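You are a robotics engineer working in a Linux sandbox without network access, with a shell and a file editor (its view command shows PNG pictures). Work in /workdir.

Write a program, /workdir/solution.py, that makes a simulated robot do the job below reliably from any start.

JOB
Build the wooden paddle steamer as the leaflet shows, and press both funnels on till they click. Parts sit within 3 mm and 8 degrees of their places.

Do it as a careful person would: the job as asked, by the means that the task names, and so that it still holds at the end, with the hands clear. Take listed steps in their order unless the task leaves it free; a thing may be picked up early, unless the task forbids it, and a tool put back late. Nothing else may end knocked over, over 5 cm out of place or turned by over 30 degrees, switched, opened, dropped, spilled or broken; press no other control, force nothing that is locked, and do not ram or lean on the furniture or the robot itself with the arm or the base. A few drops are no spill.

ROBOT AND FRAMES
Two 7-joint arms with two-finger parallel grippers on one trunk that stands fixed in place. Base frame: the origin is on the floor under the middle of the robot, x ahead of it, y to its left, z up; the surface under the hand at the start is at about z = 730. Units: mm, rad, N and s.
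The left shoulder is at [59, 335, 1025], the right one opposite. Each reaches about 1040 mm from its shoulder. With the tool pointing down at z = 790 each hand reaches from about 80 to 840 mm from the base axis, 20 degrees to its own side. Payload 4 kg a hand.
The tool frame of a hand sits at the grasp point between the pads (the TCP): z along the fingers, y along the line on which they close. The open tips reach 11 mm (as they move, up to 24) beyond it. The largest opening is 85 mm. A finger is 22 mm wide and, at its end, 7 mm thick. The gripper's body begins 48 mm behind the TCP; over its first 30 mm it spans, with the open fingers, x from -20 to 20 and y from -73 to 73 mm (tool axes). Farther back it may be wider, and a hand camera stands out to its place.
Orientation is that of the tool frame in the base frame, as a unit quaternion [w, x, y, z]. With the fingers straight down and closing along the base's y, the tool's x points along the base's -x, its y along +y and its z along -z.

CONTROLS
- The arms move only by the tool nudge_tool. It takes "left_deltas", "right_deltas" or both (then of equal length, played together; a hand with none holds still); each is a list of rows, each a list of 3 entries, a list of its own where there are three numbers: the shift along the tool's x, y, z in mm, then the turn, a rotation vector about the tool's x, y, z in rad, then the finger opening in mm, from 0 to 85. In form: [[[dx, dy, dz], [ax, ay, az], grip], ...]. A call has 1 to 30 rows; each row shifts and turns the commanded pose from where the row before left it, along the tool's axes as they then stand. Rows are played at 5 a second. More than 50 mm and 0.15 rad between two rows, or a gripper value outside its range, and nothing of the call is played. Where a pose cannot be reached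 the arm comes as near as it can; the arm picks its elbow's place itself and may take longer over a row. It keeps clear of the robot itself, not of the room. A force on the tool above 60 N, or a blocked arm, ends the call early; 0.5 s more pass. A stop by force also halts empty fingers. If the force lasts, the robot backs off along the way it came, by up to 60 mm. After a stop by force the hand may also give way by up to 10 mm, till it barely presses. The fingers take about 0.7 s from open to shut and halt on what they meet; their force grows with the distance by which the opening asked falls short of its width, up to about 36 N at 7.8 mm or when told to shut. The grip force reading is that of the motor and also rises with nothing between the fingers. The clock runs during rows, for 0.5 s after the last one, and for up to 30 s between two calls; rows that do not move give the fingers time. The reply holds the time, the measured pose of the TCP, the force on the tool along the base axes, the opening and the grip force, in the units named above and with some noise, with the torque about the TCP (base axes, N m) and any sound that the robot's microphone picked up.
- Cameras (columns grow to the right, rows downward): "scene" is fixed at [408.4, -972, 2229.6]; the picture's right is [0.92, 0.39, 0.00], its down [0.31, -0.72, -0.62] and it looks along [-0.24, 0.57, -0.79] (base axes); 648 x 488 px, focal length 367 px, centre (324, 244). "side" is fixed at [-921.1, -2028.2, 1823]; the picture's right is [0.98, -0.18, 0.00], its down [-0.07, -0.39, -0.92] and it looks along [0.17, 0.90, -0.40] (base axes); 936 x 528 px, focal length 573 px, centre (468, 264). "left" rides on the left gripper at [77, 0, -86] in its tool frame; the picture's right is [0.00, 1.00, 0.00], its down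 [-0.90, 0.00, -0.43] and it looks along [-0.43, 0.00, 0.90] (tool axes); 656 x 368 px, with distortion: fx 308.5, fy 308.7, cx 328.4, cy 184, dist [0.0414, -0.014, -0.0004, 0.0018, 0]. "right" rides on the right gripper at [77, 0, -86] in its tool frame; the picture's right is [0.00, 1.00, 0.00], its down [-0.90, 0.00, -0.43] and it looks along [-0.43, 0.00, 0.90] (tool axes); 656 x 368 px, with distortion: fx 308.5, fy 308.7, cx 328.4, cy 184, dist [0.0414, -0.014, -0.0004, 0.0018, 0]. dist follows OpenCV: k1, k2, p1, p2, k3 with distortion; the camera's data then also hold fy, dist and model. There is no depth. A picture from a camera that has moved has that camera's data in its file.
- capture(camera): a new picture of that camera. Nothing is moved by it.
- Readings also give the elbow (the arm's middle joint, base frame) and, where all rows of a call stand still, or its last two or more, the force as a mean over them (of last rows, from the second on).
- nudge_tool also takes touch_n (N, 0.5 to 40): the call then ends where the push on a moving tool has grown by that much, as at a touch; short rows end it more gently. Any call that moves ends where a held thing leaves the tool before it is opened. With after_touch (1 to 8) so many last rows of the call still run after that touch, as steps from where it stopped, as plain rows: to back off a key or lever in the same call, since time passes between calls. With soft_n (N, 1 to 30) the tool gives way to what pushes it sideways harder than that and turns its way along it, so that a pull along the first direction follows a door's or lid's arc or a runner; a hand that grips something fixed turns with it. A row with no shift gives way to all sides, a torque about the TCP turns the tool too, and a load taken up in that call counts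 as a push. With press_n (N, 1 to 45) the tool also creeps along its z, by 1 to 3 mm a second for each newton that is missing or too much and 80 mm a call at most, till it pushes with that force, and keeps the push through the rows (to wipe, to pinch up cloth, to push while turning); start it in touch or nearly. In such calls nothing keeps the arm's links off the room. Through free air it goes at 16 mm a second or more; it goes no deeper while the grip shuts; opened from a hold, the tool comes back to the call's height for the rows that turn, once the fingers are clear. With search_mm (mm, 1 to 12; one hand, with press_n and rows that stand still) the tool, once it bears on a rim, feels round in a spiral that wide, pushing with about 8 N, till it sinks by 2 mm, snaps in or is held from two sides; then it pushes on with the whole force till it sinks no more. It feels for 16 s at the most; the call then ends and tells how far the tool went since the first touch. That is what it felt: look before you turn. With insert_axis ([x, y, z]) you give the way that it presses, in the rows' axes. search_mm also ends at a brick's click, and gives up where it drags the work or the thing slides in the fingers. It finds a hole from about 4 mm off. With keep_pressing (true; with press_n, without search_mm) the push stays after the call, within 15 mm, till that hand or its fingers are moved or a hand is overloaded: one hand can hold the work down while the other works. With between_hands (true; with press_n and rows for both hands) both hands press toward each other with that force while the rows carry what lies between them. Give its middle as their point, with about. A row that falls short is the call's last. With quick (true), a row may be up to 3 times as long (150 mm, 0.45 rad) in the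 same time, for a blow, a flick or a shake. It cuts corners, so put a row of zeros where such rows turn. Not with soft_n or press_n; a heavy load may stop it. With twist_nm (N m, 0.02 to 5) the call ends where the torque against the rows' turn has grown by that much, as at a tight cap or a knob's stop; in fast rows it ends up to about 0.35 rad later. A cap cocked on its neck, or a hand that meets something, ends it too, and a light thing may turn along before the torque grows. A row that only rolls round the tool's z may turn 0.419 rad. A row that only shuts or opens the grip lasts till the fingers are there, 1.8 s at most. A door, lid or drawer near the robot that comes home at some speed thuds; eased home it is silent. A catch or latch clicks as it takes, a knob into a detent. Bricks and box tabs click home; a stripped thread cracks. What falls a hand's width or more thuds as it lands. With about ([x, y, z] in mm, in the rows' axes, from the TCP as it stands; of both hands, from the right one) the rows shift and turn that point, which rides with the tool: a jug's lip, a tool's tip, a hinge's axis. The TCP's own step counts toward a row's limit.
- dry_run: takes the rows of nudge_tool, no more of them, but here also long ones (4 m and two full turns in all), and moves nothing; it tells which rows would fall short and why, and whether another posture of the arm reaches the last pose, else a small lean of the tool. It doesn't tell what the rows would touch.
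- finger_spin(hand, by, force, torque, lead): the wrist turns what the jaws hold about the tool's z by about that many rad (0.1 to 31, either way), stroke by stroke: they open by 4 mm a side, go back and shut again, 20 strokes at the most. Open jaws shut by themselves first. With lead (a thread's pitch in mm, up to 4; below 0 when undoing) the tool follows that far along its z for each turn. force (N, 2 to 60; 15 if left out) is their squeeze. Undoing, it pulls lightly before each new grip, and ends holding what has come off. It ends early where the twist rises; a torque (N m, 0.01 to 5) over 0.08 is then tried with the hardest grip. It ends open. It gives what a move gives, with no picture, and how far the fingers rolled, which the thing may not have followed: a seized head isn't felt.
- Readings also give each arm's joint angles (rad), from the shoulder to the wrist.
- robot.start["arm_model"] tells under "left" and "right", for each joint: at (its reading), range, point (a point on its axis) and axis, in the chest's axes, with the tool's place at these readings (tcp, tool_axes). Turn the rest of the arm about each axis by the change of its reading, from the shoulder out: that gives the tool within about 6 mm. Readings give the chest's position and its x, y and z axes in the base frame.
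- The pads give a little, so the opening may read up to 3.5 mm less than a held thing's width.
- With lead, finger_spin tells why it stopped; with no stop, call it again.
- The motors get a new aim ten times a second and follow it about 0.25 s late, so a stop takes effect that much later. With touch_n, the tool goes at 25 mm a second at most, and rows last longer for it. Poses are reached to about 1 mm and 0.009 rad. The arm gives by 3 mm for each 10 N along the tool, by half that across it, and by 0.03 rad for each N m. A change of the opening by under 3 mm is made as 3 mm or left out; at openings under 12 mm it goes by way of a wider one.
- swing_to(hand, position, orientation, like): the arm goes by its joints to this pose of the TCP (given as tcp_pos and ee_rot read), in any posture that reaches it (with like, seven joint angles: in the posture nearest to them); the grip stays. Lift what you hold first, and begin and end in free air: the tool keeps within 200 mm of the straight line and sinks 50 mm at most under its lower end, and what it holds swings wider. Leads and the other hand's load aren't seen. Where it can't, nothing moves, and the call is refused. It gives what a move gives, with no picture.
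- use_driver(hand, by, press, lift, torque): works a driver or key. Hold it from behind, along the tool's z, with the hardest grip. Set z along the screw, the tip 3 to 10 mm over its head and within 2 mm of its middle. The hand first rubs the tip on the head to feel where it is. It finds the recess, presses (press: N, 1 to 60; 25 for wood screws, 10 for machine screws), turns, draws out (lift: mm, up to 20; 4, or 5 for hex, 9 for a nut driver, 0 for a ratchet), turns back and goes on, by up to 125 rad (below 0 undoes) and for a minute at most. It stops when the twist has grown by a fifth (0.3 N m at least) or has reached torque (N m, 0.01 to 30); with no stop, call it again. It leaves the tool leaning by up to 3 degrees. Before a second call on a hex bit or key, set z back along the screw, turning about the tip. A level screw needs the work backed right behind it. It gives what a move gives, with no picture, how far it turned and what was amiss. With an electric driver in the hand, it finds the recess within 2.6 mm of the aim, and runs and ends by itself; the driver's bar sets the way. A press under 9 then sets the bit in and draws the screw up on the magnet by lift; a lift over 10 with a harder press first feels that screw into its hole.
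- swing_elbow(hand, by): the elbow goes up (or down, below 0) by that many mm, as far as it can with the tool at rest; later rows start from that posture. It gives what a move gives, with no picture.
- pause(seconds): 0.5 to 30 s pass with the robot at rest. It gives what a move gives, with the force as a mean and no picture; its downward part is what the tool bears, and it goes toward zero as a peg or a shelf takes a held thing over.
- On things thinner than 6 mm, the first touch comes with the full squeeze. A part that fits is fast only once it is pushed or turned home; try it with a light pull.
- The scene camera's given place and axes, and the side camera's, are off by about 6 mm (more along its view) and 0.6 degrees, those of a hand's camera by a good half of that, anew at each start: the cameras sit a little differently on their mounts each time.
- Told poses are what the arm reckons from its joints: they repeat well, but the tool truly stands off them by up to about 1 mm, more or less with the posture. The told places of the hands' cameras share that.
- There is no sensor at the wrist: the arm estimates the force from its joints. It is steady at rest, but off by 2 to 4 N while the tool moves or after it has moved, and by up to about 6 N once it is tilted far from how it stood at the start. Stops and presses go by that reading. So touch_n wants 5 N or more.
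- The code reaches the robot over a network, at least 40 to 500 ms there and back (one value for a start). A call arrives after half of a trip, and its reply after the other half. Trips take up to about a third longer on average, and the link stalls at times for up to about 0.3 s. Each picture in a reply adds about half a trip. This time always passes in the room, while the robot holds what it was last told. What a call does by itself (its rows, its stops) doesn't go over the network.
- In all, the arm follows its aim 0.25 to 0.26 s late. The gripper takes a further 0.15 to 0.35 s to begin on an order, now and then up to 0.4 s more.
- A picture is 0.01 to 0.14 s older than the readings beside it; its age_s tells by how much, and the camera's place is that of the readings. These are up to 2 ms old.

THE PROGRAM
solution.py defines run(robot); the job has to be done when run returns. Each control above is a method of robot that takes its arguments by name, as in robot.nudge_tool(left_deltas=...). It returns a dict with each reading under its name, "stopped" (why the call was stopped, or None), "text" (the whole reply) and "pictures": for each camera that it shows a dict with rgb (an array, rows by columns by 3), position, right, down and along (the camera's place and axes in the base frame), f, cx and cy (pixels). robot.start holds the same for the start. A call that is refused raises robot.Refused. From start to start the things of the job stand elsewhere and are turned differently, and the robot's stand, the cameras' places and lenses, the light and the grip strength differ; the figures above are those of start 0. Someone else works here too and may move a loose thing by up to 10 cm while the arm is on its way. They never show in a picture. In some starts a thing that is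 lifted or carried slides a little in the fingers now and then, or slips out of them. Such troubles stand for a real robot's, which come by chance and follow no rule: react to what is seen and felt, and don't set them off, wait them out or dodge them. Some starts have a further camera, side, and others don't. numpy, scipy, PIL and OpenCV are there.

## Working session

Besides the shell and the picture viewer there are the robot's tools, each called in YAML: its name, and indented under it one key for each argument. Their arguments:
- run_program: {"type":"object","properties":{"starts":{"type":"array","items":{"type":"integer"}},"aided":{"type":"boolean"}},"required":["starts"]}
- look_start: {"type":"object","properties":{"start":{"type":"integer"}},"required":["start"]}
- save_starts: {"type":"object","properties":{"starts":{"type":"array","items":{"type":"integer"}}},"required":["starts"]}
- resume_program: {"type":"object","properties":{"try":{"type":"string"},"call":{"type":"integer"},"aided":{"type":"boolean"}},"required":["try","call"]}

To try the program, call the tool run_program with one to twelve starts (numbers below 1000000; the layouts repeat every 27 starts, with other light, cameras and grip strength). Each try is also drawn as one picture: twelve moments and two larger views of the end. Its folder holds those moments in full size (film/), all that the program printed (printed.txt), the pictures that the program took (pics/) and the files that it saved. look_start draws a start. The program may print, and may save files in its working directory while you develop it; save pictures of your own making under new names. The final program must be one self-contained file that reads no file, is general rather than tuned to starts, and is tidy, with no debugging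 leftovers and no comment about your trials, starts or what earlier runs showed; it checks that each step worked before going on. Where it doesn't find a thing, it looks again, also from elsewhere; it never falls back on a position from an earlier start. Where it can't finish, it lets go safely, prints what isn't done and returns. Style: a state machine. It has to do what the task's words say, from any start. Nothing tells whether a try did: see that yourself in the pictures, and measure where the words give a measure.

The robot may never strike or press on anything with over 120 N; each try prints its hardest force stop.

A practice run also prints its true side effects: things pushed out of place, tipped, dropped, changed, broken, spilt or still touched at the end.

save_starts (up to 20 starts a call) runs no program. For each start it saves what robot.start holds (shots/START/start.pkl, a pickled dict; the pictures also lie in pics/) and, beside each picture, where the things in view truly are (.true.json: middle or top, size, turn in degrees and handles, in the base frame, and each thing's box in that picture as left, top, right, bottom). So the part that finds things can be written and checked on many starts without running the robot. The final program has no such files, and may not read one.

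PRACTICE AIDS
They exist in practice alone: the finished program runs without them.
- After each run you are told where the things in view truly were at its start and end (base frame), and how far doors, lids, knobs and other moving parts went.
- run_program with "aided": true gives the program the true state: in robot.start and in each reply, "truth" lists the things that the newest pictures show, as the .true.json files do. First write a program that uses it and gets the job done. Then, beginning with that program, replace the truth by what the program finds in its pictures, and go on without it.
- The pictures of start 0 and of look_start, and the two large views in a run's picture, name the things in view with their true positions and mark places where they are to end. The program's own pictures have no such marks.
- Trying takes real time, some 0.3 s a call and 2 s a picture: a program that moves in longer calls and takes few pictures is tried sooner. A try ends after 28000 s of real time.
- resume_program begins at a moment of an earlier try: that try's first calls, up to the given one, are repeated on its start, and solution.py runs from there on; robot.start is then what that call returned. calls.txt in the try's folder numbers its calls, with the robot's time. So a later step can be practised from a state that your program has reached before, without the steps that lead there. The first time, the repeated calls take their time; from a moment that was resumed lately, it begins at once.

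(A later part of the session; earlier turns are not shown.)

```bash
cd /workdir && ls && wc -l src/*.py && cat src/a_geom.py src/b_models.py
```

```text
build.py
cal5.pkl
cal5b.pkl
calls.py
dev.py
ex1.py
ex2.py
ex3.py
ex4.py
id1.py
id2.py
id3.py
id4.py
id5.py
ident.py
lay.py
lib0.py
o2.py
o3.py
old_geom.py
old_view.py
pic.py
pics
rep.py
runs
shots
show.py
solution.py
src
start0
sub.py
t1.py
t2.py
t3.py
t4.py
t5.py
t6.py
t7.py
tools.py
v
  231 src/a_geom.py
  211 src/b_models.py
  277 src/c_view.py
  226 src/d_plan.py
   93 src/e_arm.py
  136 src/e_scene.py
  296 src/f_job.py
   41 src/z_dev.py
 1511 total
from functools import cached_property, lru_cache
from itertools import product

import cv2
import numpy as np
from scipy.spatial import ConvexHull
from scipy.spatial.transform import Rotation

# ---------------------------------------------------------------- geometry

EX, EY, EZ = np.eye(3)


def rot(v):
    return Rotation.from_rotvec(np.asarray(v, float)).as_matrix()


def rotvec(R):
    return Rotation.from_matrix(R).as_rotvec()


def unit(v):
    v = np.asarray(v, float)
    return v / (np.linalg.norm(v, axis=-1, keepdims=True) + 1e-12)


def frame(p=(0, 0, 0), R=None):
    T = np.eye(4)
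    T[:3, 3] = p
    if R is not None:
        T[:3, :3] = R
    return T


def planar(x, y, z, yaw):
    return frame((x, y, z), rot(EZ * yaw))


def inv(T):
    return frame(-T[:3, :3].T @ T[:3, 3], T[:3, :3].T)


def apply(T, P):
    return np.asarray(P, float) @ T[:3, :3].T + T[:3, 3]


def shifted(T, d):
    return frame(T[:3, 3] + d, T[:3, :3])


def twisted(T, d, about=None):
    """T shifted by d[:3] and turned by d[3:] about a point, in the outer frame's axes."""
    about = T[:3, 3] if about is None else about
    R = rot(d[3:])
    return frame(R @ (T[:3, 3] - about) + about + d[:3], R @ T[:3, :3])


def yaw_of(T):
    return np.arctan2(T[1, 0], T[0, 0])


def wrapped(a):
    return (a + np.pi) % (2 * np.pi) - np.pi


def apart(A, B):
    """Distance and angle between two poses."""
    return np.linalg.norm(A[:3, 3] - B[:3, 3]), np.linalg.norm(rotvec(A[:3, :3].T @ B[:3, :3]))


def angle(a, b):
    return np.arccos(np.clip(unit(a) @ unit(b), -1, 1))


def circle(r, x=0.0, y=0.0, n=24):
    a = np.arange(n) * 2 * np.pi / n
    r = r * 2 / (1 + np.cos(np.pi / n))
    return np.c_[x + r * np.cos(a), y + r * np.sin(a)]


def oblong(x0, x1, y0, y1):
    return np.array([(x0, y0), (x1, y0), (x1, y1), (x0, y1)], float)


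def square(h, x=0.0, y=0.0):
    return oblong(x - h, x + h, y - h, y + h)


def mirrored(half):
    """An outline from its half-widths, given as (x, y) from stern to bow."""
    half = np.array(half, float)
    return np.vstack([half * (1, -1), half[::-1]])


def at(outline, z):
    return np.c_[outline, np.full(len(outline), float(z))]


class Shape:
    """A rigid thing: convex solids, and the edges that a camera may see on it."""

    def __init__(self, spacing=2.5, grain=1.8, skin=0.25):
        self.spacing, self.grain, self.skin = spacing, grain, skin
        self.solids = []
        self.faces = []
        self.marks = []
        self.lines = []

    def loft(self, rings, colours, edges=True, cap=None):
        """Add a convex solid through rings of corners, with a colour for each band."""
        rings = [np.asarray(r, float) for r in rings]
        if isinstance(colours, str):
            colours = [colours] * (len(rings) - 1)
        corners = np.vstack(rings)
        middle = corners.mean(0)
        planes = ConvexHull(corners).equations
        planes = planes[np.unique(planes.round(3), axis=0, return_index=True)[1]]
        self.solids.append((corners, planes, middle, np.linalg.norm(corners - middle, axis=1).max()))

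        def face(poly, colour):
            n = unit(np.cross(poly - poly.mean(0), np.roll(poly, -1, 0) - poly.mean(0)).sum(0))
            n = n if n @ (poly.mean(0) - middle) > 0 else -n
            self.faces.append((poly, n, colour))
            return n, colour

        count = len(rings[0])
        bands = [[face(rings[0], colours[0])] * count]
        for a, b, colour in zip(rings, rings[1:], colours):
            bands.append([face(np.array([a[i - 1], a[i], b[i], b[i - 1]]), colour) for i in range(count)])
        bands.append([face(rings[-1], cap or colours[-1])] * count)
        if edges:
            for k, ring in enumerate(rings):
                for i in range(count):
                    self._line(ring[i - 1], ring[i], bands[k][i], bands[k + 1][i])
                    if k:
                        self._line(rings[k - 1][i], ring[i], bands[k][i], bands[k][(i + 1) % count])
        return self

    def _line(self, a, b, one, other):
        self.lines.append((a, b, one[0], other[0], one[1] != other[1]))

    def prism(self, outline, z0, z1, colour, **more):
        return self.loft([at(outline, z0), at(outline, z1)], colour, **more)

    def turned(self, profile, colours, x=0.0, y=0.0, n=24, **more):
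        return self.loft([at(circle(r, x, y, n), z) for r, z in profile], colours, **more)

    def mark(self, poly, normal, colour, edges=True):
        """Add a painted patch or the mouth of a hole."""
        poly, normal = np.asarray(poly, float), np.asarray(normal, float)
        self.marks.append((poly, normal, colour))
        self.faces.append((poly + 0.05 * normal, normal, colour))
        if edges:
            self.lines += [(poly[i - 1], poly[i], normal, normal, True) for i in range(len(poly))]
        return self

    def done(self):
        """Lay points along the edges."""
        self.corners = np.vstack([s[0] for s in self.solids])
        self.middle = (self.corners.min(0) + self.corners.max(0)) / 2
        self.radius = np.linalg.norm(self.corners - self.middle, axis=1).max()
        a, b, n1, n2, painted = map(np.array, zip(*self.lines))
        length = np.linalg.norm(b - a, axis=1)
        counts = np.maximum(1, np.round(length / self.spacing)).astype(int)
        k = np.repeat(np.arange(len(a)), counts)
        t = np.concatenate([(np.arange(c) + 0.5) / c for c in counts])[:, None]
        self.points = a[k] * (1 - t) + b[k] * t
        self.tangents, self.n1, self.n2, self.painted = unit(b - a)[k], n1[k], n2[k], painted[k]
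        self.sharp = self.painted | ((self.n1 * self.n2).sum(1) < 0.5)
        self.weights = np.minimum(1, length / counts / self.spacing)[k]
        return self

    @cached_property
    def buried(self):
        """Which edge points lie inside a solid, or in the joint between two."""
        return self.holds(self.points + 0.3 * self.n1) & self.holds(self.points + 0.3 * self.n2)

    def holds(self, P, depth=0.0):
        """Which points lie inside, by more than this depth."""
        inside = np.zeros(len(P), bool)
        for _, planes, _, _ in self.solids:
            inside |= (P @ planes[:, :3].T + planes[:, 3] < -depth).all(1)
        return inside

    @cached_property
    def surface(self):
        """Points all over the outside, about one grain apart."""
        found = []
        for poly, _, _ in self.faces:
            for i in range(1, len(poly) - 1):
                a, b, c = poly[0], poly[i], poly[i + 1]
                steps = [int(np.linalg.norm(d) / self.grain * 1.5) + 2 for d in (c - b, max(b - a, c - a, key=np.linalg.norm))]
                u, v = (g.reshape(-1, 1) for g in np.meshgrid(*(np.linspace(0, 1, n) for n in steps)))
                found.append(a + v * (b - a + u * (c - b)))
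        P = np.vstack([self.corners] + found)
        return P[np.unique(np.round(P / self.grain), axis=0, return_index=True)[1]]

    @cached_property
    def paint(self):
        """Evenly spread points on the outside, with their normals and colours."""
        random = np.random.default_rng(0)
        tiles = [(poly[[0, i, i + 1]], normal, colour) for poly, normal, colour in self.faces if colour
                 for i in range(1, len(poly) - 1)]
        corners, normals, colours = map(np.array, zip(*tiles))
        area = np.linalg.norm(np.cross(corners[:, 1] - corners[:, 0], corners[:, 2] - corners[:, 0]), axis=1)
        k = random.choice(len(area), 700, p=area / area.sum())
        P = np.einsum("ij,ijk->ik", random.dirichlet((1, 1, 1), len(k)), corners[k])
        covered = self.holds(P + 0.3 * normals[k])
        for poly, normal, _ in self.marks:
            side = np.cross(np.roll(poly, -1, 0) - poly, P[:, None] - poly) @ normal
            covered |= (abs((P - poly[0]) @ normal) < 0.02) & ((side > 0).all(1) | (side < 0).all(1))
        k, P = k[~covered], P[~covered]
        return P, normals[k], np.array([list(COLOURS).index(c) for c in colours[k]])

    def hides(self, eye, P):
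        """Which points lie behind or inside this shape, seen from eye (all in its own frame)."""
        hidden = np.zeros(len(P), bool)
        D = P - eye
        DD = (D * D).sum(1)
        for _, planes, middle, radius in self.solids:
            t = np.clip(D @ (middle - eye) / DD, 0, 1)
            miss = np.linalg.norm(eye - middle + D * t[:, None], axis=1)
            near = np.flatnonzero(~hidden & (miss < radius + 2 * abs(self.skin)))
            if len(near):
                start = planes[:, :3] @ eye + planes[:, 3] + self.skin
                slope = D[near] @ planes[:, :3].T
                t = -start / np.where(abs(slope) < 1e-9, 1e-9, slope)
                enter = np.where(slope < 0, t, 0).max(1)
                leave = np.where(slope >= 0, t, 1).min(1)
                hidden[near] = enter < np.minimum(leave, 1)
        return hidden


# ---------------------------------------------------------------- the hand and the kit

TABLE = 730.0
BOARD_THICKNESS = 9.0
DECK = 52.0
HOLDER_HEIGHT = 22.0
PAD_LENGTH, PAD_WIDTH = 36.5, 22.0
FULL_OPENING = 85.0


def tip_reach(opening):
    """How far the finger tips stand beyond the TCP; the linkage swings them forward as they shut."""
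    return np.sqrt(57.5 ** 2 - (opening / 2 - 5.7) ** 2) - 33.4


@lru_cache(maxsize=None)
def hand_shape(opening):
    """The gripper, its camera and the wrist in the tool frame, at a whole number of millimetres."""
    half, tip = opening / 2, tip_reach(opening)
    crank = np.radians(-7 + 46 * (1 - opening / FULL_OPENING))
    knuckle = np.array([30.6 + 31.7 * np.cos(crank), -83.5 + 31.7 * np.sin(crank)])
    joint, heel = np.array([half + 7.5, tip - 43.5]), np.array([half + 25.5, tip - 50.5])
    shape = Shape(1.5, grain=4.0, skin=-1.2)

    def plate(side, thickness, outline):
        outline = np.asarray(outline, float)
        outline = outline[ConvexHull(outline).vertices] * (side, 1)
        shape.loft([np.c_[np.full(len(outline), x), outline] for x in (-thickness, thickness)], "black", edges=False)

    def link(*ends):
        return np.vstack([circle(r, *end, n=8) for end, r in ends])

    for side in (-1, 1):
        plate(side, 11, oblong(half, half + 7, tip - PAD_LENGTH, tip))
        plate(side, 8, oblong(half + 7, half + 13, tip - 40, tip - 6))
        plate(side, 15, link((joint, 7), (heel, 6.5)))
        plate(side, 14, link((heel, 6.5), (knuckle, 8)))
        plate(side, 14, link((joint, 6), ((13.2, -77.5), 7)))
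        plate(side, 20, link((0.6 * joint + 0.4 * np.array([13.2, -77.5]), 6), ((13.2, -77.5), 7)))
        plate(side, 8, link(((30.6, -83.5), 8), (knuckle, 8)))
        strip = oblong(side * (half + 1.3), side * (half + 6.6), tip - 36.0, tip - 2.2)
        shape.mark(np.c_[np.full(4, 11.0), strip], EX, "white")
    plate(1, 15, [(-20, -48), (20, -48), (42, -80), (38, -100), (-38, -100), (-42, -80)])
    shape.turned([(38, -98), (38, -140)], "black", n=12, edges=False)
    shape.turned([(42, -140), (46, -240)], "white", n=12, edges=False)
    shape.prism(oblong(-57, -30, -19, 19), -117, -78, "black", edges=False)
    shape.prism(oblong(33, 83, -48, 48), -160, -137, "white", edges=False)
    shape.done()
    in_sight = list(shape.solids)
    shape.prism(oblong(60, 100, -17, 17), -113, -80, "black", edges=False)
    shape.solids = in_sight
    return shape


def hull_shape():
    shape = Shape(3.0)
    deck = mirrored([(-200.2, 12.4), (-196.3, 22.2), (-186.5, 31.1), (-168.1, 38.3), (-137.8, 41.3), (87.2, 41.3),
                     (120, 37.3), (155.3, 27.2), (182.2, 14.3), (200.2, 2.4)])
    shape.prism(oblong(-205, 205, -60, 60), 0, 10, "brown", edges=False)
    shape.loft([at(deck * (0.94, 0.8), 10), at(deck, DECK)], "black", edges=False)
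    shape.mark(at(deck, DECK), EZ, "deck")

    def pin(x, y, radius, height):
        profile = [(radius, DECK), (radius, DECK + height - 1.7), (radius - 1.2, DECK + height)]
        shape.turned(profile, "wood", x, y, n=12)

    for side in (-1, 1):
        sponson = np.array([(-61.7, 41.2), (61.7, 41.2), (43.4, 69.4), (-43.4, 69.4)]) * (1, side)
        shape.prism(sponson, DECK - 6, DECK, "black", edges=False).mark(at(sponson, DECK + 0.06), EZ, "black")
        for x in (-20, 20):
            pin(x, 58 * side, 3.0, 9)
    for x, radius, height in ((-139, 2.9, 9), (-111, 2.9, 9), (-58, 3.85, 62), (-16, 3.85, 62), (160, 2.9, 11.5)):
        pin(x, 0, radius, height)
    shape.loft([at(square(h, 52), DECK + z) for h, z in ((4, 0), (4, 54.2), (2.8, 56))], "wood")
    for x in (-180, 120):
        shape.mark(at(circle(2.85, x, 0, 12), DECK + 0.06), EZ, "black")
    return shape.done()


def plank_shape(half_length, half_width, height, colour):
    """The saloon and the sun deck: square aft, rounded forward, with holes for the three posts."""
    nose = [(half_length - 18.7 * (1 - np.sin(t)), half_width * np.cos(t)) for t in np.linspace(0, 1.55, 9)]
    shape = Shape().prism(mirrored([(-half_length, half_width)] + nose), 0, height, colour)
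    for z, normal in ((0, -EZ), (height, EZ)):
        for hole in (circle(3.95, -61, 0, 16), circle(3.95, -19, 0, 16), square(4.1, 49)):
            shape.mark(at(hole, z), normal, "black")
    return shape


def saloon_shape():
    shape = plank_shape(85.2, 25.2, 30, "white")
    for i, side in product(range(9), (-1, 1)):
        window = oblong(-75.2, -66.7, 12.9, 22.4) + (15.48 * i, 0)
        shape.mark(np.insert(window, 1, 25.2 * side, axis=1), side * EY, "black")
    return shape.done()


def funnel_shape():
    shape = Shape(2.0).turned([(12.9, z) for z in (0, 44, 50.1, 62)], ["yellow", "red", "black"], n=32)
    return shape.mark(at(circle(4.2, n=12), 0), -EZ, "black").done()


def wheelhouse_shape():
    shape = Shape(2.0).prism(square(18.1), 0, 28.3, "white").prism(square(20), 28.3, 31.6, "green")
    for quarter, i in product(range(4), (-1, 0, 1)):
        R = rot(EZ * quarter * np.pi / 2)
        window = oblong(-3.1, 3.1, 13.2, 21.6) + (11.05 * i, 0)
        shape.mark(np.insert(window, 0, 18.1, axis=1) @ R.T, R @ EX, "black")
    return shape.mark(at(square(4.2), 0), -EZ, "black").done()


def paddle_box_shape():
    arc = np.linspace(0, np.pi, 13)
    shape = Shape(2.0).loft([np.c_[38.5 * np.cos(arc), np.full(13, y), 38.3 * np.sin(arc)] for y in (-11, 11)], "black")
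    for side, i in product((-1, 1), range(-4, 5)):
        ray = oblong(-1.25, 1.25, 9.5, 28.5)
        shape.mark(np.insert(ray, 1, 11 * side, axis=1) @ rot(EY * 0.32 * i).T + 4.1 * EZ, side * EY, "white")
    return shape.done()


def lifeboat_shape():
    half = [(0, 11.9), (9.2, 11.2), (16.9, 9.4), (23, 7), (27.6, 4.4), (30.7, 0.5)]
    outline = mirrored([(-x, y) for x, y in half[:0:-1]] + half)
    shape = Shape(2.0).loft([at(outline * (0.96, 0.89), 0), at(outline, 18.2)], "orange")
    for x in (-11, 11):
        shape.mark(at(oblong(x - 1.25, x + 1.25, -10, 10), 18.2), EZ, "white")
    return shape.done()


def capstan_shape():
    shape = Shape(1.5)
    for radius, z0, z1 in ((8.8, 0, 2.5), (7.2, 2.5, 17.5), (9, 17.5, 20.1)):
        shape.turned([(radius, z0), (radius, z1)], "green")
    return shape.mark(at(circle(3, n=12), 0), -EZ, "black").done()


def staff_shape(foot, head, height):
    """A pole on a collar, with a peg under it. The origin is where the collar bears on the deck."""
    shape = Shape(2.0, grain=1.5).turned([(1.9, -14), (2.8, -12.5), (2.8, 0)], "wood", n=12)
    return shape.turned([(6.8, 0), (6.8, 18)], "wood").turned([(foot, 18), (head, height)], "wood", n=12)


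def mast_shape():
    return staff_shape(3.9, 2.8, 105).turned([(8.1, 63), (8.1, 76.8)], "white").done()


def flagstaff_shape():
    flag = [[(-2.2, y, 44.5), (-2.2, y, 60.2), (-23.5, y, 52)] for y in (-0.9, 0.9)]
    return staff_shape(2.6, 2.1, 62.2).loft(flag, "red").done()


def leaflet_shape():
    """The leaflet on its stand; the origin is the middle of its lower edge, and it leans along y."""
    face = np.array([(-211, 0, 3), (211, 0, 3), (211, 152, 266), (-211, 152, 266)], float)
    foot, normal = np.vstack([face[:2], face[1::-1] + 0.35 * (face[2] - face[1])]), unit((0, -263, 152))
    shape = Shape(6.0, grain=3.0).loft([face, face + (0, 5, -3)], [None], edges=False)
    shape.lines += [(foot[i - 1], foot[i], normal, normal, True) for i in range(3)]
    return shape.mark(foot, normal, "white", edges=False).done()


def patch(across, width, span, heights, within=np.inf):
    """Where the pads may bear: the axis they close along, the width there and points midway between them."""
    along = np.cross(across, EZ)
    grid = product(np.arange(-span, span + 0.1, 2.0), np.arange(heights[0], heights[1] + 0.1, 1.0))
    return across, width, np.array([u * along + z * EZ for u, z in grid if np.hypot(u, z) <= within])


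ON_SIDE, ON_END, UPSIDE_DOWN = rot(EX * np.pi / 2), rot(EY * np.pi / 2), rot(EX * np.pi)


class Kind:
    """A sort of thing: its shape, the number of turns about z that leave it alike (0 if round),
    where it may be gripped, how deep it goes onto its pins and how it can lie when not upright."""

    def __init__(self, name, shape, fold, patches=(), depth=0.0, lies=()):
        self.name, self.shape, self.fold, self.patches, self.depth, self.lies = name, shape, fold, patches, depth, lies
        self.turns = [rot(EZ * a) for a in np.arange(fold or 24) * 2 * np.pi / (fold or 24)]
        self.stuck = -shape.corners[:, 2].min()

    def tip_heights(self, low, high):
        """Where the finger tips may end beside a patch that spans these heights."""
        return np.unique(np.clip(high - np.array([34, 27, 21, 17, 13, 10]), max(low - 2, 1.8), None))


HULL = Kind("hull", hull_shape(), 1)
BOARD = Kind("board", Shape(8.0, grain=2.0).prism(oblong(-380, 380, -162.5, 162.5), -BOARD_THICKNESS, 0, "blue").done(), 2)
LEAFLET_STAND = Kind("leaflet", leaflet_shape(), 1)
HOLDER = Kind("mast holder", Shape().prism(oblong(-52, 52, -21, 21), 0, HOLDER_HEIGHT, "wood").done(), 2)
SALOON = Kind("saloon block", saloon_shape(), 1, [patch(EY, 50, 42, (1, 29))], 62)
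SUN_DECK = Kind("sun deck", plank_shape(91, 28.1, 10, "teak").done(), 1, [patch(EY, 56, 42, (1, 10))], 32)
FUNNEL = Kind("funnel", funnel_shape(), 0, [patch(EY, 26, 0, (1, 61))], 22)
WHEELHOUSE = Kind("wheelhouse", wheelhouse_shape(), 4, [patch(EY, 40, 18, (29, 31))], 16)
PADDLE_BOX = Kind("paddle box", paddle_box_shape(), 2, [patch(EY, 22, 22, (2, 37), 37), patch(EX, 76, 10, (1, 6))], 9)
LIFEBOAT = Kind("lifeboat", lifeboat_shape(), 2, [patch(EY, 24, 6, (6, 18))], 9)
CAPSTAN = Kind("capstan", capstan_shape(), 0, [patch(EY, 18, 0, (1, 20))], 11.5)
MAST = Kind("mast", mast_shape(), 0, [patch(EY, 16, 0, (63, 77)), patch(EY, 14, 0, (1, 18))], 14)
FLAGSTAFF = Kind("flagstaff", flagstaff_shape(), 1,
                 [patch(rot(EZ * a) @ EY, 14, 0, (1, 18)) for a in np.radians((0, 20, -20, 40, -40))], 14)

# The leaflet's steps 2 to 8: what goes where, in the hull's frame (x to the bow, z up from the board).
STEPS = [
    [(SALOON, (3, 0, DECK))],
    [(SUN_DECK, (3, 0, DECK + 30))],
    [(FUNNEL, (-58, 0, DECK + 40)), (FUNNEL, (-16, 0, DECK + 40))],
    [(WHEELHOUSE, (52, 0, DECK + 40))],
    [(PADDLE_BOX, (0, 58, DECK)), (PADDLE_BOX, (0, -58, DECK))],
    [(CAPSTAN, (160, 0, DECK)), (LIFEBOAT, (-125, 0, DECK))],
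    [(MAST, (120, 0, DECK)), (FLAGSTAFF, (-180, 0, DECK))],
]
```

```bash
cd /workdir && cat src/c_view.py src/d_plan.py
```

```text
# ---------------------------------------------------------------- pictures

# Each paint against the board's blue: mean and spread of log(red/green), log(blue/green) and log brightness.
COLOURS = {
    "blue": ((0.0, 0.0, 0.0), (0.07, 0.06, 0.4)),
    "white": ((0.21, -0.23, 0.55), (0.06, 0.06, 0.33)),
    "black": ((0.21, -0.18, -0.75), (0.09, 0.07, 0.42)),
    "deck": ((0.3, -0.49, 0.5), (0.06, 0.08, 0.28)),
    "brown": ((0.53, -0.43, -0.5), (0.1, 0.08, 0.33)),
    "wood": ((0.48, -0.71, 0.08), (0.08, 0.1, 0.38)),
    "teak": ((0.5, -0.69, 0.08), (0.08, 0.1, 0.4)),
    "yellow": ((0.46, -1.03, -0.05), (0.08, 0.16, 0.38)),
    "red": ((1.05, -0.48, -0.2), (0.25, 0.16, 0.38)),
    "green": ((-0.22, -0.38, -0.05), (0.13, 0.07, 0.48)),
    "orange": ((0.75, -0.8, -0.05), (0.2, 0.12, 0.45)),
}
TINTS, TINT_SPREADS = (np.array(column, np.float32) for column in zip(*COLOURS.values()))


def likeness(tints, colour):
    """From 0 to 1, how well tints fit the paints with these numbers."""
    return 1 / (1 + ((((tints - TINTS[colour]) / TINT_SPREADS[colour]) ** 2).sum(-1) / 6) ** 3)


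def camera_frame(picture):
    axes = np.array([picture["right"], picture["down"], picture["along"]]).T
    return frame(picture["position"], Rotation.from_matrix(axes).as_matrix())


class View:
    """One picture of a hand camera, freed of distortion, with the pose of the hand that took it."""

    def __init__(self, picture, arm):
        self.arm, self.hand = arm, hand_shape(min(round(arm.width), round(FULL_OPENING)))
        self.tool = camera_frame(picture) @ inv(arm.told_mount)
        self.focal = np.array([picture["f"], picture.get("fy", picture["f"])], float)
        self.centre = np.array([picture["cx"], picture["cy"]], float)
        raw = np.asarray(picture["rgb"], np.float32)
        self.size = raw.shape[1::-1]
        lens = np.array([[self.focal[0], 0, self.centre[0]], [0, self.focal[1], self.centre[1]], [0, 0, 1]])
        u, v = cv2.initUndistortRectifyMap(lens, np.array(picture.get("dist", np.zeros(5)), float), None, lens,
                                           self.size, cv2.CV_32FC1)
        self.rgb = cv2.GaussianBlur(cv2.remap(raw, u, v, cv2.INTER_CUBIC, borderMode=cv2.BORDER_REPLICATE), (0, 0), 0.6)
        self.valid = (u > 3) & (v > 3) & (u < self.size[0] - 4) & (v < self.size[1] - 4)
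        self.valid[[0, -1]] = self.valid[:, [0, -1]] = False
        logs = np.log(np.maximum(self.rgb, 0) + 10)
        tints = np.dstack([logs[..., 0] - logs[..., 1], logs[..., 2] - logs[..., 1], logs.mean(2)])
        board = (tints[..., 1] - tints[..., 0] > 0.16) & (tints[..., 1] > 0.07) & (tints[..., 2] > 4)
        if board.mean() > 0.02:
            arm.board_tint = np.median(tints[board], axis=0)
        self.tints = (tints - arm.board_tint).astype(np.float32)

    @property
    def camera(self):
        return self.tool @ self.arm.mount

    def pixels(self, C):
        """Pixels of points in the camera's frame."""
        return C[..., :2] / np.maximum(C[..., 2:], 1e-3) * self.focal + self.centre

    def project(self, P):
        return self.pixels(apply(inv(self.camera), P))

    def cells(self, uv):
        """Rows and columns of pixels; what lies outside the picture goes to its border, which is not valid."""
        return tuple((np.clip(uv[..., i], 0, self.size[i] - 1) + 0.5).astype(int) for i in (1, 0))

    def in_sight(self, P, others):
        """Which points are in the picture and hidden neither by the hand nor by the others."""
        seen = self.valid[self.cells(self.project(P))]
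        eye = self.camera[:3, 3]
        for shape, pose in [(self.hand, self.tool)] + list(others):
            k = np.flatnonzero(seen)
            into = inv(pose)
            seen[k] = ~shape.hides(apply(into, eye), apply(into, P[k]))
        return seen

    def edges(self, shape, T, others=()):
        """Numbers of the shape's edge points that are in plain sight."""
        sight = unit(apply(inv(T), self.camera[:3, 3]) - shape.points)
        a, b = (sight * shape.n1).sum(1), (sight * shape.n2).sum(1)
        k = np.flatnonzero((a * b < 0) | (shape.sharp & (a > 0.12) & (b > 0.12)))
        if shape is self.hand:
            return k
        return k[self.in_sight(apply(T, shape.points[k]), [(shape, T)] + list(others))]

    def measure(self, shape, T, k, reach):
        """For edge points: their places, the pixels they move across their edge for 1 mm along each base
        axis, how many pixels off the picture's nearest edge lies, and how much that edge counts."""
        camera = self.camera
        P = apply(T, shape.points[k])
        C = apply(inv(camera), P)
        uv = self.pixels(C)
        along = unit(self.project(P + 0.1 * shape.tangents[k] @ T[:3, :3].T) - uv)
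        normal = along[:, ::-1] * (1, -1)
        g = normal * self.focal / C[:, 2:]
        pull = np.c_[g, -(g * C[:, :2]).sum(1) / C[:, 2]] @ camera[:3, :3].T

        steps = np.arange(-reach - 1.5, reach + 1.6, 0.5)
        line = uv[:, None] + normal[:, None] * steps[:, None]
        profile = 0
        for side in (-1, 0, 1):
            q = (line + side * along[:, None]).astype(np.float32)
            profile = profile + cv2.remap(self.rgb, q[..., 0], q[..., 1], cv2.INTER_CUBIC,
                                          borderMode=cv2.BORDER_REPLICATE) / 3
        level = profile[:, 2:].mean(2) + profile[:, :-2].mean(2)
        slope = np.linalg.norm(profile[:, 2:] - profile[:, :-2], axis=2) * np.sqrt(200 / (abs(level) + 50))
        before, middle, after = slope[:, :-2], slope[:, 1:-1], slope[:, 2:]
        merit = ((middle >= before) & (middle > after)) * np.minimum(middle, 50)
        best = (merit * np.exp(-0.5 * (steps[2:-2] / (0.7 * reach)) ** 2)).argmax(1)
        pick = np.arange(len(k)), best
        bend = np.minimum(before[pick] - 2 * middle[pick] + after[pick], -1e-6)
        offset = steps[2:-2][best] + np.clip(0.25 * (before[pick] - after[pick]) / bend, -0.5, 0.5)
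        return P, pull, offset, np.clip((merit[pick] - 6) / 20, 0, 1)

    def cover(self, things):
        """The pixels that these shapes cover, at their poses."""
        mask = np.zeros(self.valid.shape, np.uint8)
        for shape, pose in things:
            into = inv(self.camera) @ pose
            for corners, *_ in shape.solids:
                C = apply(into, corners)
                if C[:, 2].min() > 5:
                    outline = np.clip(self.pixels(C), -5000, 5000).round().astype(np.int32)
                    cv2.fillConvexPoly(mask, cv2.convexHull(outline), 1)
        return cv2.dilate(mask, np.ones((5, 5), np.uint8)) > 0

    @cached_property
    def grain(self):
        """The direction of the edges, as doubled angles, with a length of up to 1."""
        gx, gy = (cv2.Sobel(self.rgb, -1, *order, scale=0.125) for order in ((1, 0), (0, 1)))
        field = np.dstack([(gy * gy - gx * gx).sum(2), -2 * (gx * gy).sum(2)])
        field *= 100 / (abs(self.rgb.mean(2, keepdims=True)) + 25)
        length = np.linalg.norm(field, axis=2, keepdims=True) + 1e-3
        return field / length * np.clip((np.sqrt(length) - 6) / 14, 0, 1)


def edge_weights(shape, k, offset, strength, reach):
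    return shape.weights[k] * strength / (1 + (offset / (0.25 * reach)) ** 2) / 1.5


def fit(shape, T, views, others, spread, reaches=(6, 4, 3, 2, 2), axes=np.eye(3), about=None):
    """Lay the shape's edges onto those of the pictures. spread is how far T may be off, in shifts along and
    turns about the given axes. Returns the pose and the covariance of its shift and turn in the base frame."""
    about = apply(T, shape.middle) if about is None else about
    both = np.kron(np.eye(2), axes)
    prior = both @ np.diag(np.asarray(spread, float) ** -2) @ both.T
    change, pose = np.zeros(6), T
    for i, reach in enumerate(reaches):
        if i % 2 == 0:
            seen = [view.edges(shape, pose, others) for view in views]
        A, b = prior.copy(), -prior @ change
        for view, k in zip(views, seen):
            if len(k):
                P, pull, offset, strength = view.measure(shape, pose, k, reach)
                J = np.c_[pull, np.cross(P - about - change[:3], pull)]
                weight = edge_weights(shape, k, offset, strength, reach)
                A, b = A + J.T @ (J * weight[:, None]), b + J.T @ (weight * offset)
        change = change + np.linalg.solve(A, b)
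        pose = twisted(T, change, about)
    return pose, np.linalg.inv(A)


def agreement(shape, T, view, others):
    """How well the picture bears a pose out, from 0 to 1, and the share of the shape that it shows."""
    P, normals, colours = shape.paint
    sight = unit(apply(inv(T), view.camera[:3, 3]) - P)
    weight = np.maximum((sight * normals).sum(1), 0)
    facing = np.flatnonzero((weight > 0.1) & ~shape.hides(apply(inv(T), view.camera[:3, 3]), P))
    seen = facing[view.in_sight(apply(T, P[facing]), others)]
    k = view.edges(shape, T, others)
    if len(seen) < 5 or len(k) < 5:
        return 0.0, 0.0
    tints = view.tints[view.cells(view.project(apply(T, P[seen])))]
    painted = np.average(likeness(tints, colours[seen]), weights=weight[seen])
    _, _, offset, strength = view.measure(shape, T, k, 2)
    sight = apply(inv(T), view.camera[:3, 3]) - shape.points[k]
    plain = ((sight * shape.n1[k]).sum(1) * (sight * shape.n2[k]).sum(1) < 0) | shape.painted[k]
    outlined = np.average((abs(offset) < 1.0) * strength, weights=shape.weights[k] * (0.2 + plain))
    return painted * outlined, weight[seen].sum() / weight[facing].sum()


def resting(shape, R, x, y, floor):
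    """The pose in which the shape, turned by R, has its middle over (x, y) and rests at this height."""
    middle = R @ shape.middle
    return frame((x - middle[0], y - middle[1], floor - (shape.corners @ R[2]).min()), R)


def guesses(view, shape, attitudes, spots, step, taken, count):
    """The poses, out of these attitudes on these spots, that best fit the picture's colours and edges."""
    camera = view.camera
    into = inv(camera)
    C = apply(into, spots + EZ * min(shape.radius, 25) / 2)
    free = (view.valid & ~view.cover([(view.hand, view.tool)] + taken)).astype(np.float32)
    inside = (C[:, 2] > 40) & (abs(view.pixels(C) - view.centre) < np.array(view.size) / 2 + 30).all(1)
    if not inside.any():
        return []
    spots, C = spots[inside], C[inside]
    blur = max(1.0, 0.45 * step * view.focal[0] / np.median(C[:, 2]))
    P, normals, colours = (a[:90] for a in shape.paint)
    used, colours = np.unique(colours, return_inverse=True)
    painted = np.stack([cv2.GaussianBlur(likeness(view.tints, c) * free, (0, 0), blur) for c in used], -1)
    grain = cv2.GaussianBlur(view.grain * free[..., None], (0, 0), blur) * (0.6 + 0.7 * blur)
    reach = int(0.3 * min(shape.radius, 60) * view.focal[0] / np.median(C[:, 2])) * 2 + 1
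    spots = spots[cv2.dilate(painted.max(2), np.ones((reach, reach)))[view.cells(view.pixels(C))] > 0.4]
    if not len(spots):
        return []
    k = np.random.default_rng(0).permutation(np.flatnonzero(~shape.buried))
    k = np.r_[k[shape.sharp[k]][:110], k[~shape.sharp[k]][:110]]
    share = np.where(shape.sharp[k], shape.weights[shape.sharp].sum() / max(shape.sharp[k].sum(), 1),
                     shape.weights[~shape.sharp].sum() / max((~shape.sharp[k]).sum(), 1)).astype(np.float32)
    origins = apply(into, spots).astype(np.float32)
    scores = np.zeros((len(attitudes), len(spots)))
    for i, R in enumerate(attitudes):
        pose = frame(R=into[:3, :3]) @ resting(shape, R, 0, 0, 0)

        def turned(vectors):
            return (vectors @ pose[:3, :3].T).astype(np.float32)

        def facing(points, directions):
            return -(origins @ turned(directions).T + (points * turned(directions)).sum(1))

        def mean(values, weights, cells):
            seen = free[cells] * weights
            return (values * seen).sum(1) / (0.7 * seen.sum(1) + 0.3 * weights.sum(1) + 1e-6)

        points = apply(pose, P).astype(np.float32)
        cells = view.cells(view.pixels(origins[:, None] + points))
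        colour = mean(painted[cells + (colours,)], np.maximum(facing(points, normals), 0), cells)
        points, tangents = apply(pose, shape.points[k]).astype(np.float32), turned(shape.tangents[k])
        a, b = facing(points, shape.n1[k]), facing(points, shape.n2[k])
        C = origins[:, None] + points
        cells = view.cells(view.pixels(C))
        dx, dy = (tangents[:, j] - C[..., j] / C[..., 2] * tangents[:, 2] for j in (0, 1))
        field = grain[cells]
        along = (field[..., 0] * (dx * dx - dy * dy) + field[..., 1] * 2 * dx * dy) / (dx * dx + dy * dy + 1e-6)
        outline = mean(np.minimum(along, 0.8), share * ((a * b < 0) + 0.5 * (shape.sharp[k] & (a > 0) & (b > 0))), cells)
        scores[i] = colour * (outline + 0.05)
    found = []
    while len(found) < count and scores.max() > 0.03:
        i, j = np.unravel_index(scores.argmax(), scores.shape)
        found.append(resting(shape, attitudes[i], *spots[j]))
        alike = np.array([np.trace(R.T @ attitudes[i]) > 2.8 for R in attitudes])
        distance = np.linalg.norm(spots - spots[j], axis=1)
        scores[np.ix_(alike, distance < 3 * step)] = 0
        scores[:, distance < shape.radius / 2] *= 0.8
    return found


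def calibrate(arm, views, shape, T):
    """Find how the camera truly sits on the hand, from pictures of one thing and of the finger pads.
    Returns the thing's pose."""
    loose = np.array([8, 8, 8, 0.04, 0.04, 0.04])
    wobble = np.diag([0.4, 0.4, 0.4, 0.001, 0.001, 0.001]) ** 2
    pad_error = np.diag([0.5, 0.2, 0.5, 0.01, 0.02, 0.01]) ** 2
    for reaches in ((10, 7, 5, 3, 2), (4, 3, 2), (2, 2)):
        A = np.diag(1 / np.r_[20, 20, 20, 0.003, 0.003, 0.1, 5, 5, 5, 0.02, 0.02, 0.02] ** 2)
        b = np.zeros(12)
        b[3:5] = -A[3, 3] * rotvec(T[:3, :3] @ rot(-EZ * yaw_of(T)))[:2]
        for view in views:
            R = view.tool[:3, :3]
            both = np.kron(np.eye(2), R)
            for thing, pose, own, error in ((shape, T, 1, wobble),
                                            (view.hand, view.tool, 0, len(views) * both @ pad_error @ both.T)):
                about = apply(pose, thing.middle) if own else pose[:3, 3]
                seen, spread = fit(thing, pose, [view], [], loose, reaches, about=about)
                change = np.r_[apply(seen @ inv(pose), about) - about, rotvec(seen[:3, :3] @ pose[:3, :3].T)]
                lever = np.cross(R.T, about - view.tool[:3, 3]).T
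                J = np.c_[own * np.eye(6), -np.block([[R, lever], [0 * R, R]])]
                weight = np.linalg.inv(spread + error)
                A, b = A + J.T @ weight @ J, b + J.T @ weight @ change
        step = np.linalg.solve(A, b)
        T = twisted(T, step[:6], apply(T, shape.middle))
        arm.mount = twisted(arm.mount, step[6:], np.zeros(3))
    return T


# ---------------------------------------------------------------- reach, room and grips

WRIST_TO_TCP = 309.5
STRETCH = 729.0
SPIN_RANGE = np.radians(150)
FINGERS_DOWN = np.diag([1.0, -1.0, -1.0])
LIFT_OFF = 16.0
HOVER = 7.0


def attitude(spin, lean=(0, 0, 0)):
    """Tool axes: fingers down with the camera toward the bearing spin, then leant by a rotation vector."""
    return rot(lean) @ rot(EZ * spin) @ FINGERS_DOWN


def spin_and_lean(R):
    lean = unit(np.cross(-EZ, R[:, 2])) * angle(-EZ, R[:, 2])
    return yaw_of(rot(-lean) @ R), lean


def bearing(arm, T):
    """Of the wrist, seen from the shoulder."""
    x, y, _ = T[:3, 3] - WRIST_TO_TCP * T[:3, 2] - arm.shoulder
    return np.arctan2(y, x)


def spin_of(arm, T):
    """The spin at a pose, counted the way that the arm's last joint can turn to it."""
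    return bearing(arm, T) + wrapped(spin_and_lean(T[:3, :3])[0] - bearing(arm, T))


def strain(arm, poses, rise):
    """A price for working at each of these poses and up to rise above it; infinite where out of reach."""
    fingers = poses[:, :3, 2]
    wrist = poses[:, :3, 3] - WRIST_TO_TCP * fingers - arm.shoulder
    stretch = np.maximum(np.linalg.norm(wrist, axis=1), np.linalg.norm(wrist + rise * EZ, axis=1))
    outward = unit(wrist * (1, 1, 0))
    sides = poses[:, :3, 0] - fingers * poses[:, 2:3, 0] / (poses[:, 2:3, 2] - 1)
    spin = abs(wrapped(np.arctan2(sides[:, 1], sides[:, 0]) - np.arctan2(wrist[:, 1], wrist[:, 0])))
    kink = np.arccos(np.clip((stretch ** 2 + 314.4 ** 2 - 420.8 ** 2) / (2 * stretch * 314.4), -1, 1))
    dip = kink - np.arcsin(np.clip(wrist[:, 2] / stretch, -1, 1))
    forearm = outward * np.cos(dip)[:, None] - EZ * np.sin(dip)[:, None]
    bend = np.arccos(np.clip((forearm * fingers).sum(1), -1, 1))
    price = (np.maximum(stretch - 705, 0) / 18) ** 2 + np.maximum(spin - 1.7, 0) + 4 * np.maximum(0.6 - bend, 0)
    return np.where((stretch < STRETCH) & (spin < SPIN_RANGE) & (bend > 0.25) & (bend < 1.95), price, np.inf)


def within_reach(arm, T):
    """The pose, with the hand leant about its TCP as far as the arm's length demands."""
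    ray = T[:3, 3] - arm.shoulder
    far = np.linalg.norm(ray)
    most = np.arccos(np.clip((far ** 2 + WRIST_TO_TCP ** 2 - STRETCH ** 2) / (2 * far * WRIST_TO_TCP), -1, 1))
    excess = max(angle(T[:3, 2], ray) - most, 0)
    return twisted(T, np.r_[0, 0, 0, excess * unit(np.cross(T[:3, 2], ray))])


class Terrain:
    """The height of all that stands on a square of the table, grown sideways by some margins."""

    def __init__(self, things, middle, half, cell, margins):
        self.corner, self.cell, self.count = np.asarray(middle[:2]) - half, cell, int(2 * half / cell)
        self.margins = np.array(margins, np.float32)
        height = np.full((self.count, self.count), TABLE, np.float32)
        for shape, pose in things:
            P = apply(pose, shape.surface)
            P = P[(abs(P[:, :2] - middle[:2]) < half).all(1)]
            np.maximum.at(height, self.cells(P), P[:, 2])
        height = cv2.morphologyEx(height, cv2.MORPH_CLOSE, np.ones((3, 3)))
        sizes = [2 * round(margin / cell) + 1 for margin in margins]
        self.layers = np.dstack([cv2.dilate(height, cv2.getStructuringElement(cv2.MORPH_ELLIPSE, (n, n))) for n in sizes])

    def cells(self, P):
        return tuple(np.clip((P[..., i] - self.corner[i]) / self.cell, 0, self.count - 1).astype(int) for i in (0, 1))

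    def gaps(self, P):
        """How high the points stand over the terrain, for each margin."""
        return P[..., 2:] - self.layers[self.cells(P)]

    def room(self, P):
        """How many of the margins a cloud of points keeps; its lowest points may come close to the ground."""
        slack = 1.2 + 0.25 * (P[..., 2:] - P[..., 2:].min(-2, keepdims=True))
        return (self.gaps(P) >= np.minimum(self.margins, slack)).all(-2).sum(-1)


def underside(P, cell=2.5):
    """The lowest of the points over each small square."""
    P = P[np.argsort(P[:, 2])]
    key = np.round(P[:, :2] / cell).astype(int) @ (1, 4096)
    return P[np.unique(key, return_index=True)[1]]


def route(arm, start, goal, terrain, body, margin):
    """Poses from start to goal that keep the points of body (tool frame) over the terrain and stay low."""
    (spin, lean), (_, lean_to) = spin_and_lean(start[:3, :3]), spin_and_lean(goal[:3, :3])
    spin = arm.spin + wrapped(spin - arm.spin) if start is arm.pose else spin_of(arm, start)
    turn = spin_of(arm, goal) - spin
    way = goal[:3, 3] - start[:3, 3]
    count = 2 + int(max(np.linalg.norm(way) / 15, abs(turn) / 0.1, np.linalg.norm(lean_to - lean) / 0.06))
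    line = [frame(start[:3, 3] + t * way, attitude(spin + t * turn, lean + t * (lean_to - lean)))
            for t in np.linspace(0, 1, count)]
    level = np.array([T[2, 3] for T in line])

    def raised(T, height):
        return within_reach(arm, shifted(T, EZ * (height - T[2, 3])))

    for _ in range(3):
        level = level + [max(0, margin - terrain.gaps(apply(raised(T, z), body)).min()) for T, z in zip(line, level)]
        level = np.minimum(np.maximum.accumulate(level), np.maximum.accumulate(level[::-1])[::-1])
    level = np.max([level, np.r_[level[1:], 0], np.r_[0, level[:-1]]], axis=0)
    up = [raised(start, z) for z in np.arange(start[2, 3], level[0], 20)[1:]]
    down = [raised(goal, z) for z in np.arange(goal[2, 3], level[-1], 20)[::-1]]
    return up + [raised(T, z) for T, z in zip(line, level)] + down


class Grip:
    """One way to hold a part: the tool's pose in the part's frame, the width held and a price."""

    def __init__(self, tool, width, price):
        self.tool, self.width, self.price = tool, width, price
        self.undersides = {}

    def hand(self, opening, up):
        """The points of the hand that may meet something, in the part's frame, whose axis up is vertical."""
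        key = opening, tuple(np.round(up, 1))
        if key not in self.undersides:
            level = rot(unit(np.cross(up, EZ) + 1e-6 * EX) * angle(up, EZ))
            points = underside(apply(frame(R=level) @ self.tool, hand_shape(opening).surface))
            self.undersides[key] = (points @ level).astype(np.float32)
        return self.undersides[key]


@lru_cache(maxsize=None)
def grips(kind):
    """Ways to hold a part so that the pads bear well on it and the rest of the hand keeps off it."""
    found = []
    body = kind.shape.surface[::5]
    for (across, width, points), side, pitch in product(kind.patches, (1, -1), np.radians(np.arange(-48, 49, 8))):
        if side < 0 and kind.fold != 1:
            continue
        fingers = rot(side * across * pitch) @ -EZ
        R = np.column_stack([np.cross(side * across, fingers), side * across, fingers])
        along = np.cross(across, EZ)
        span, low, high = (points @ along).max(), points[:, 2].min(), points[:, 2].max()
        for offset, height in product(np.linspace(-span, span, 7 if span > 9 else 1), kind.tip_heights(low, high)):
            tip = (offset + 8 * fingers @ along) * along + (height + 11 * abs(np.sin(pitch))) * EZ
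            local = (points - tip) @ R
            borne = points[(abs(local[:, 0]) <= PAD_WIDTH / 2) & (local[:, 2] <= 0) & (local[:, 2] >= -PAD_LENGTH)]
            tool = frame(tip - tip_reach(width) * fingers, R)
            if len(borne) < 6 or hand_shape(width).holds(apply(inv(tool), body), 1.5).any():
                continue
            spread = np.sqrt(borne.var(0).sum())
            off_centre = abs((borne.mean(0) - kind.shape.middle) @ along)
            found.append(Grip(tool, width, (pitch / 0.5) ** 2 + (6 / spread) ** 2 + (off_centre / 16) ** 2))
    return sorted(found, key=lambda grip: grip.price)


ROOM_MARGINS = (1.5, 3, 5, 8)
ROOM_PRICES = np.array([np.inf, 5, 1.8, 0.6, 0])


class Plan:
    """Which arm takes a part how, with which openings, and the pose in which the part is put down."""

    def __init__(self, price, arm, grip, part, turn, opening, goal, release):
        self.price, self.arm, self.grip, self.part, self.turn = price, arm, grip, part, frame(R=turn)
        self.opening, self.goal, self.release = opening, goal, release

    @property
    def take(self):
        return self.part.pose @ self.turn @ self.grip.tool

    @property
    def put(self):
        return self.goal @ self.grip.tool


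def stance_prices(arms, grip, poses, terrain, own, gaps, rise):
    """For a part at each of these poses: each arm's price for the grip, and the best opening round it."""
    tools = poses @ grip.tool
    prices = np.array([strain(arm, tools, rise) for arm in arms])
    rooms = np.full((len(gaps), len(poses)), np.inf)
    openings = np.minimum(grip.width + 2 * np.array(list(gaps)), FULL_OPENING).round().astype(int)
    k = np.flatnonzero(np.isfinite(prices).any(0))

    def room(ground, opening, k):
        R, p = poses[k, :3, :3].astype(np.float32), poses[k, None, :3, 3].astype(np.float32)
        return ground.room(grip.hand(opening, poses[k[0], 2, :3]) @ R.transpose(0, 2, 1) + p)

    if len(k):
        shut = room(terrain, grip.width, k)
        k, shut = k[shut > 0], shut[shut > 0]
    for i, (opening, extra) in enumerate(zip(openings, gaps.values())):
        if len(k) and room(own, opening, k[:1])[0]:
            rooms[i, k] = ROOM_PRICES[np.minimum(shut, room(terrain, opening, k))] + extra
    return prices + rooms.min(0), openings[rooms.argmin(0)]


def plans(arms, part, goal, around, rise):
    """Ways to move a part from where it is to the goal, the best first."""
    kind, ends = part.kind, []
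    for pose, gaps, height in ((part.pose, {8: 0, 4.5: 0.8}, LIFT_OFF + kind.stuck), (goal, {5: 0, 2.5: 0.5}, rise)):
        terrain = Terrain(around, pose[:3, 3], 300, 1.0, ROOM_MARGINS)
        gap = terrain.gaps(apply(pose, kind.shape.corners[kind.shape.corners[:, 2] >= 0]))[:, 0].min()
        pose = shifted(pose, -EZ * gap * (abs(gap) < 3))
        poses = np.array([pose @ frame(R=R) for R in kind.turns])
        own = Terrain([(kind.shape, shifted(pose, 200 * EZ))], pose[:3, 3], 150, 1.0, (1,))
        own.layers -= 200
        ends.append((poses, terrain, own, gaps, height))
    found = []
    for grip in grips(kind):
        if found and grip.price > min(plan.price for plan in found) + 1:
            break
        taking, openings = stance_prices(arms, grip, *ends[0])
        if not np.isfinite(taking).any():
            continue
        putting, releases = stance_prices(arms, grip, *ends[1])
        bearings = [np.arctan2(*(poses @ grip.tool)[:, 1::-1, 1].T) for poses, *_ in ends]
        turning = 0.3 * abs(wrapped(bearings[0][:, None] - bearings[1]))
        for arm, take, put in zip(arms, taking, putting):
            total = grip.price + take[:, None] + put + turning
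            i, j = np.unravel_index(total.argmin(), total.shape)
            if np.isfinite(total[i, j]):
                found.append(Plan(total[i, j], arm, grip, part, kind.turns[i], openings[i], ends[1][0][j], releases[j]))
    return sorted(found, key=lambda plan: plan.price)
```

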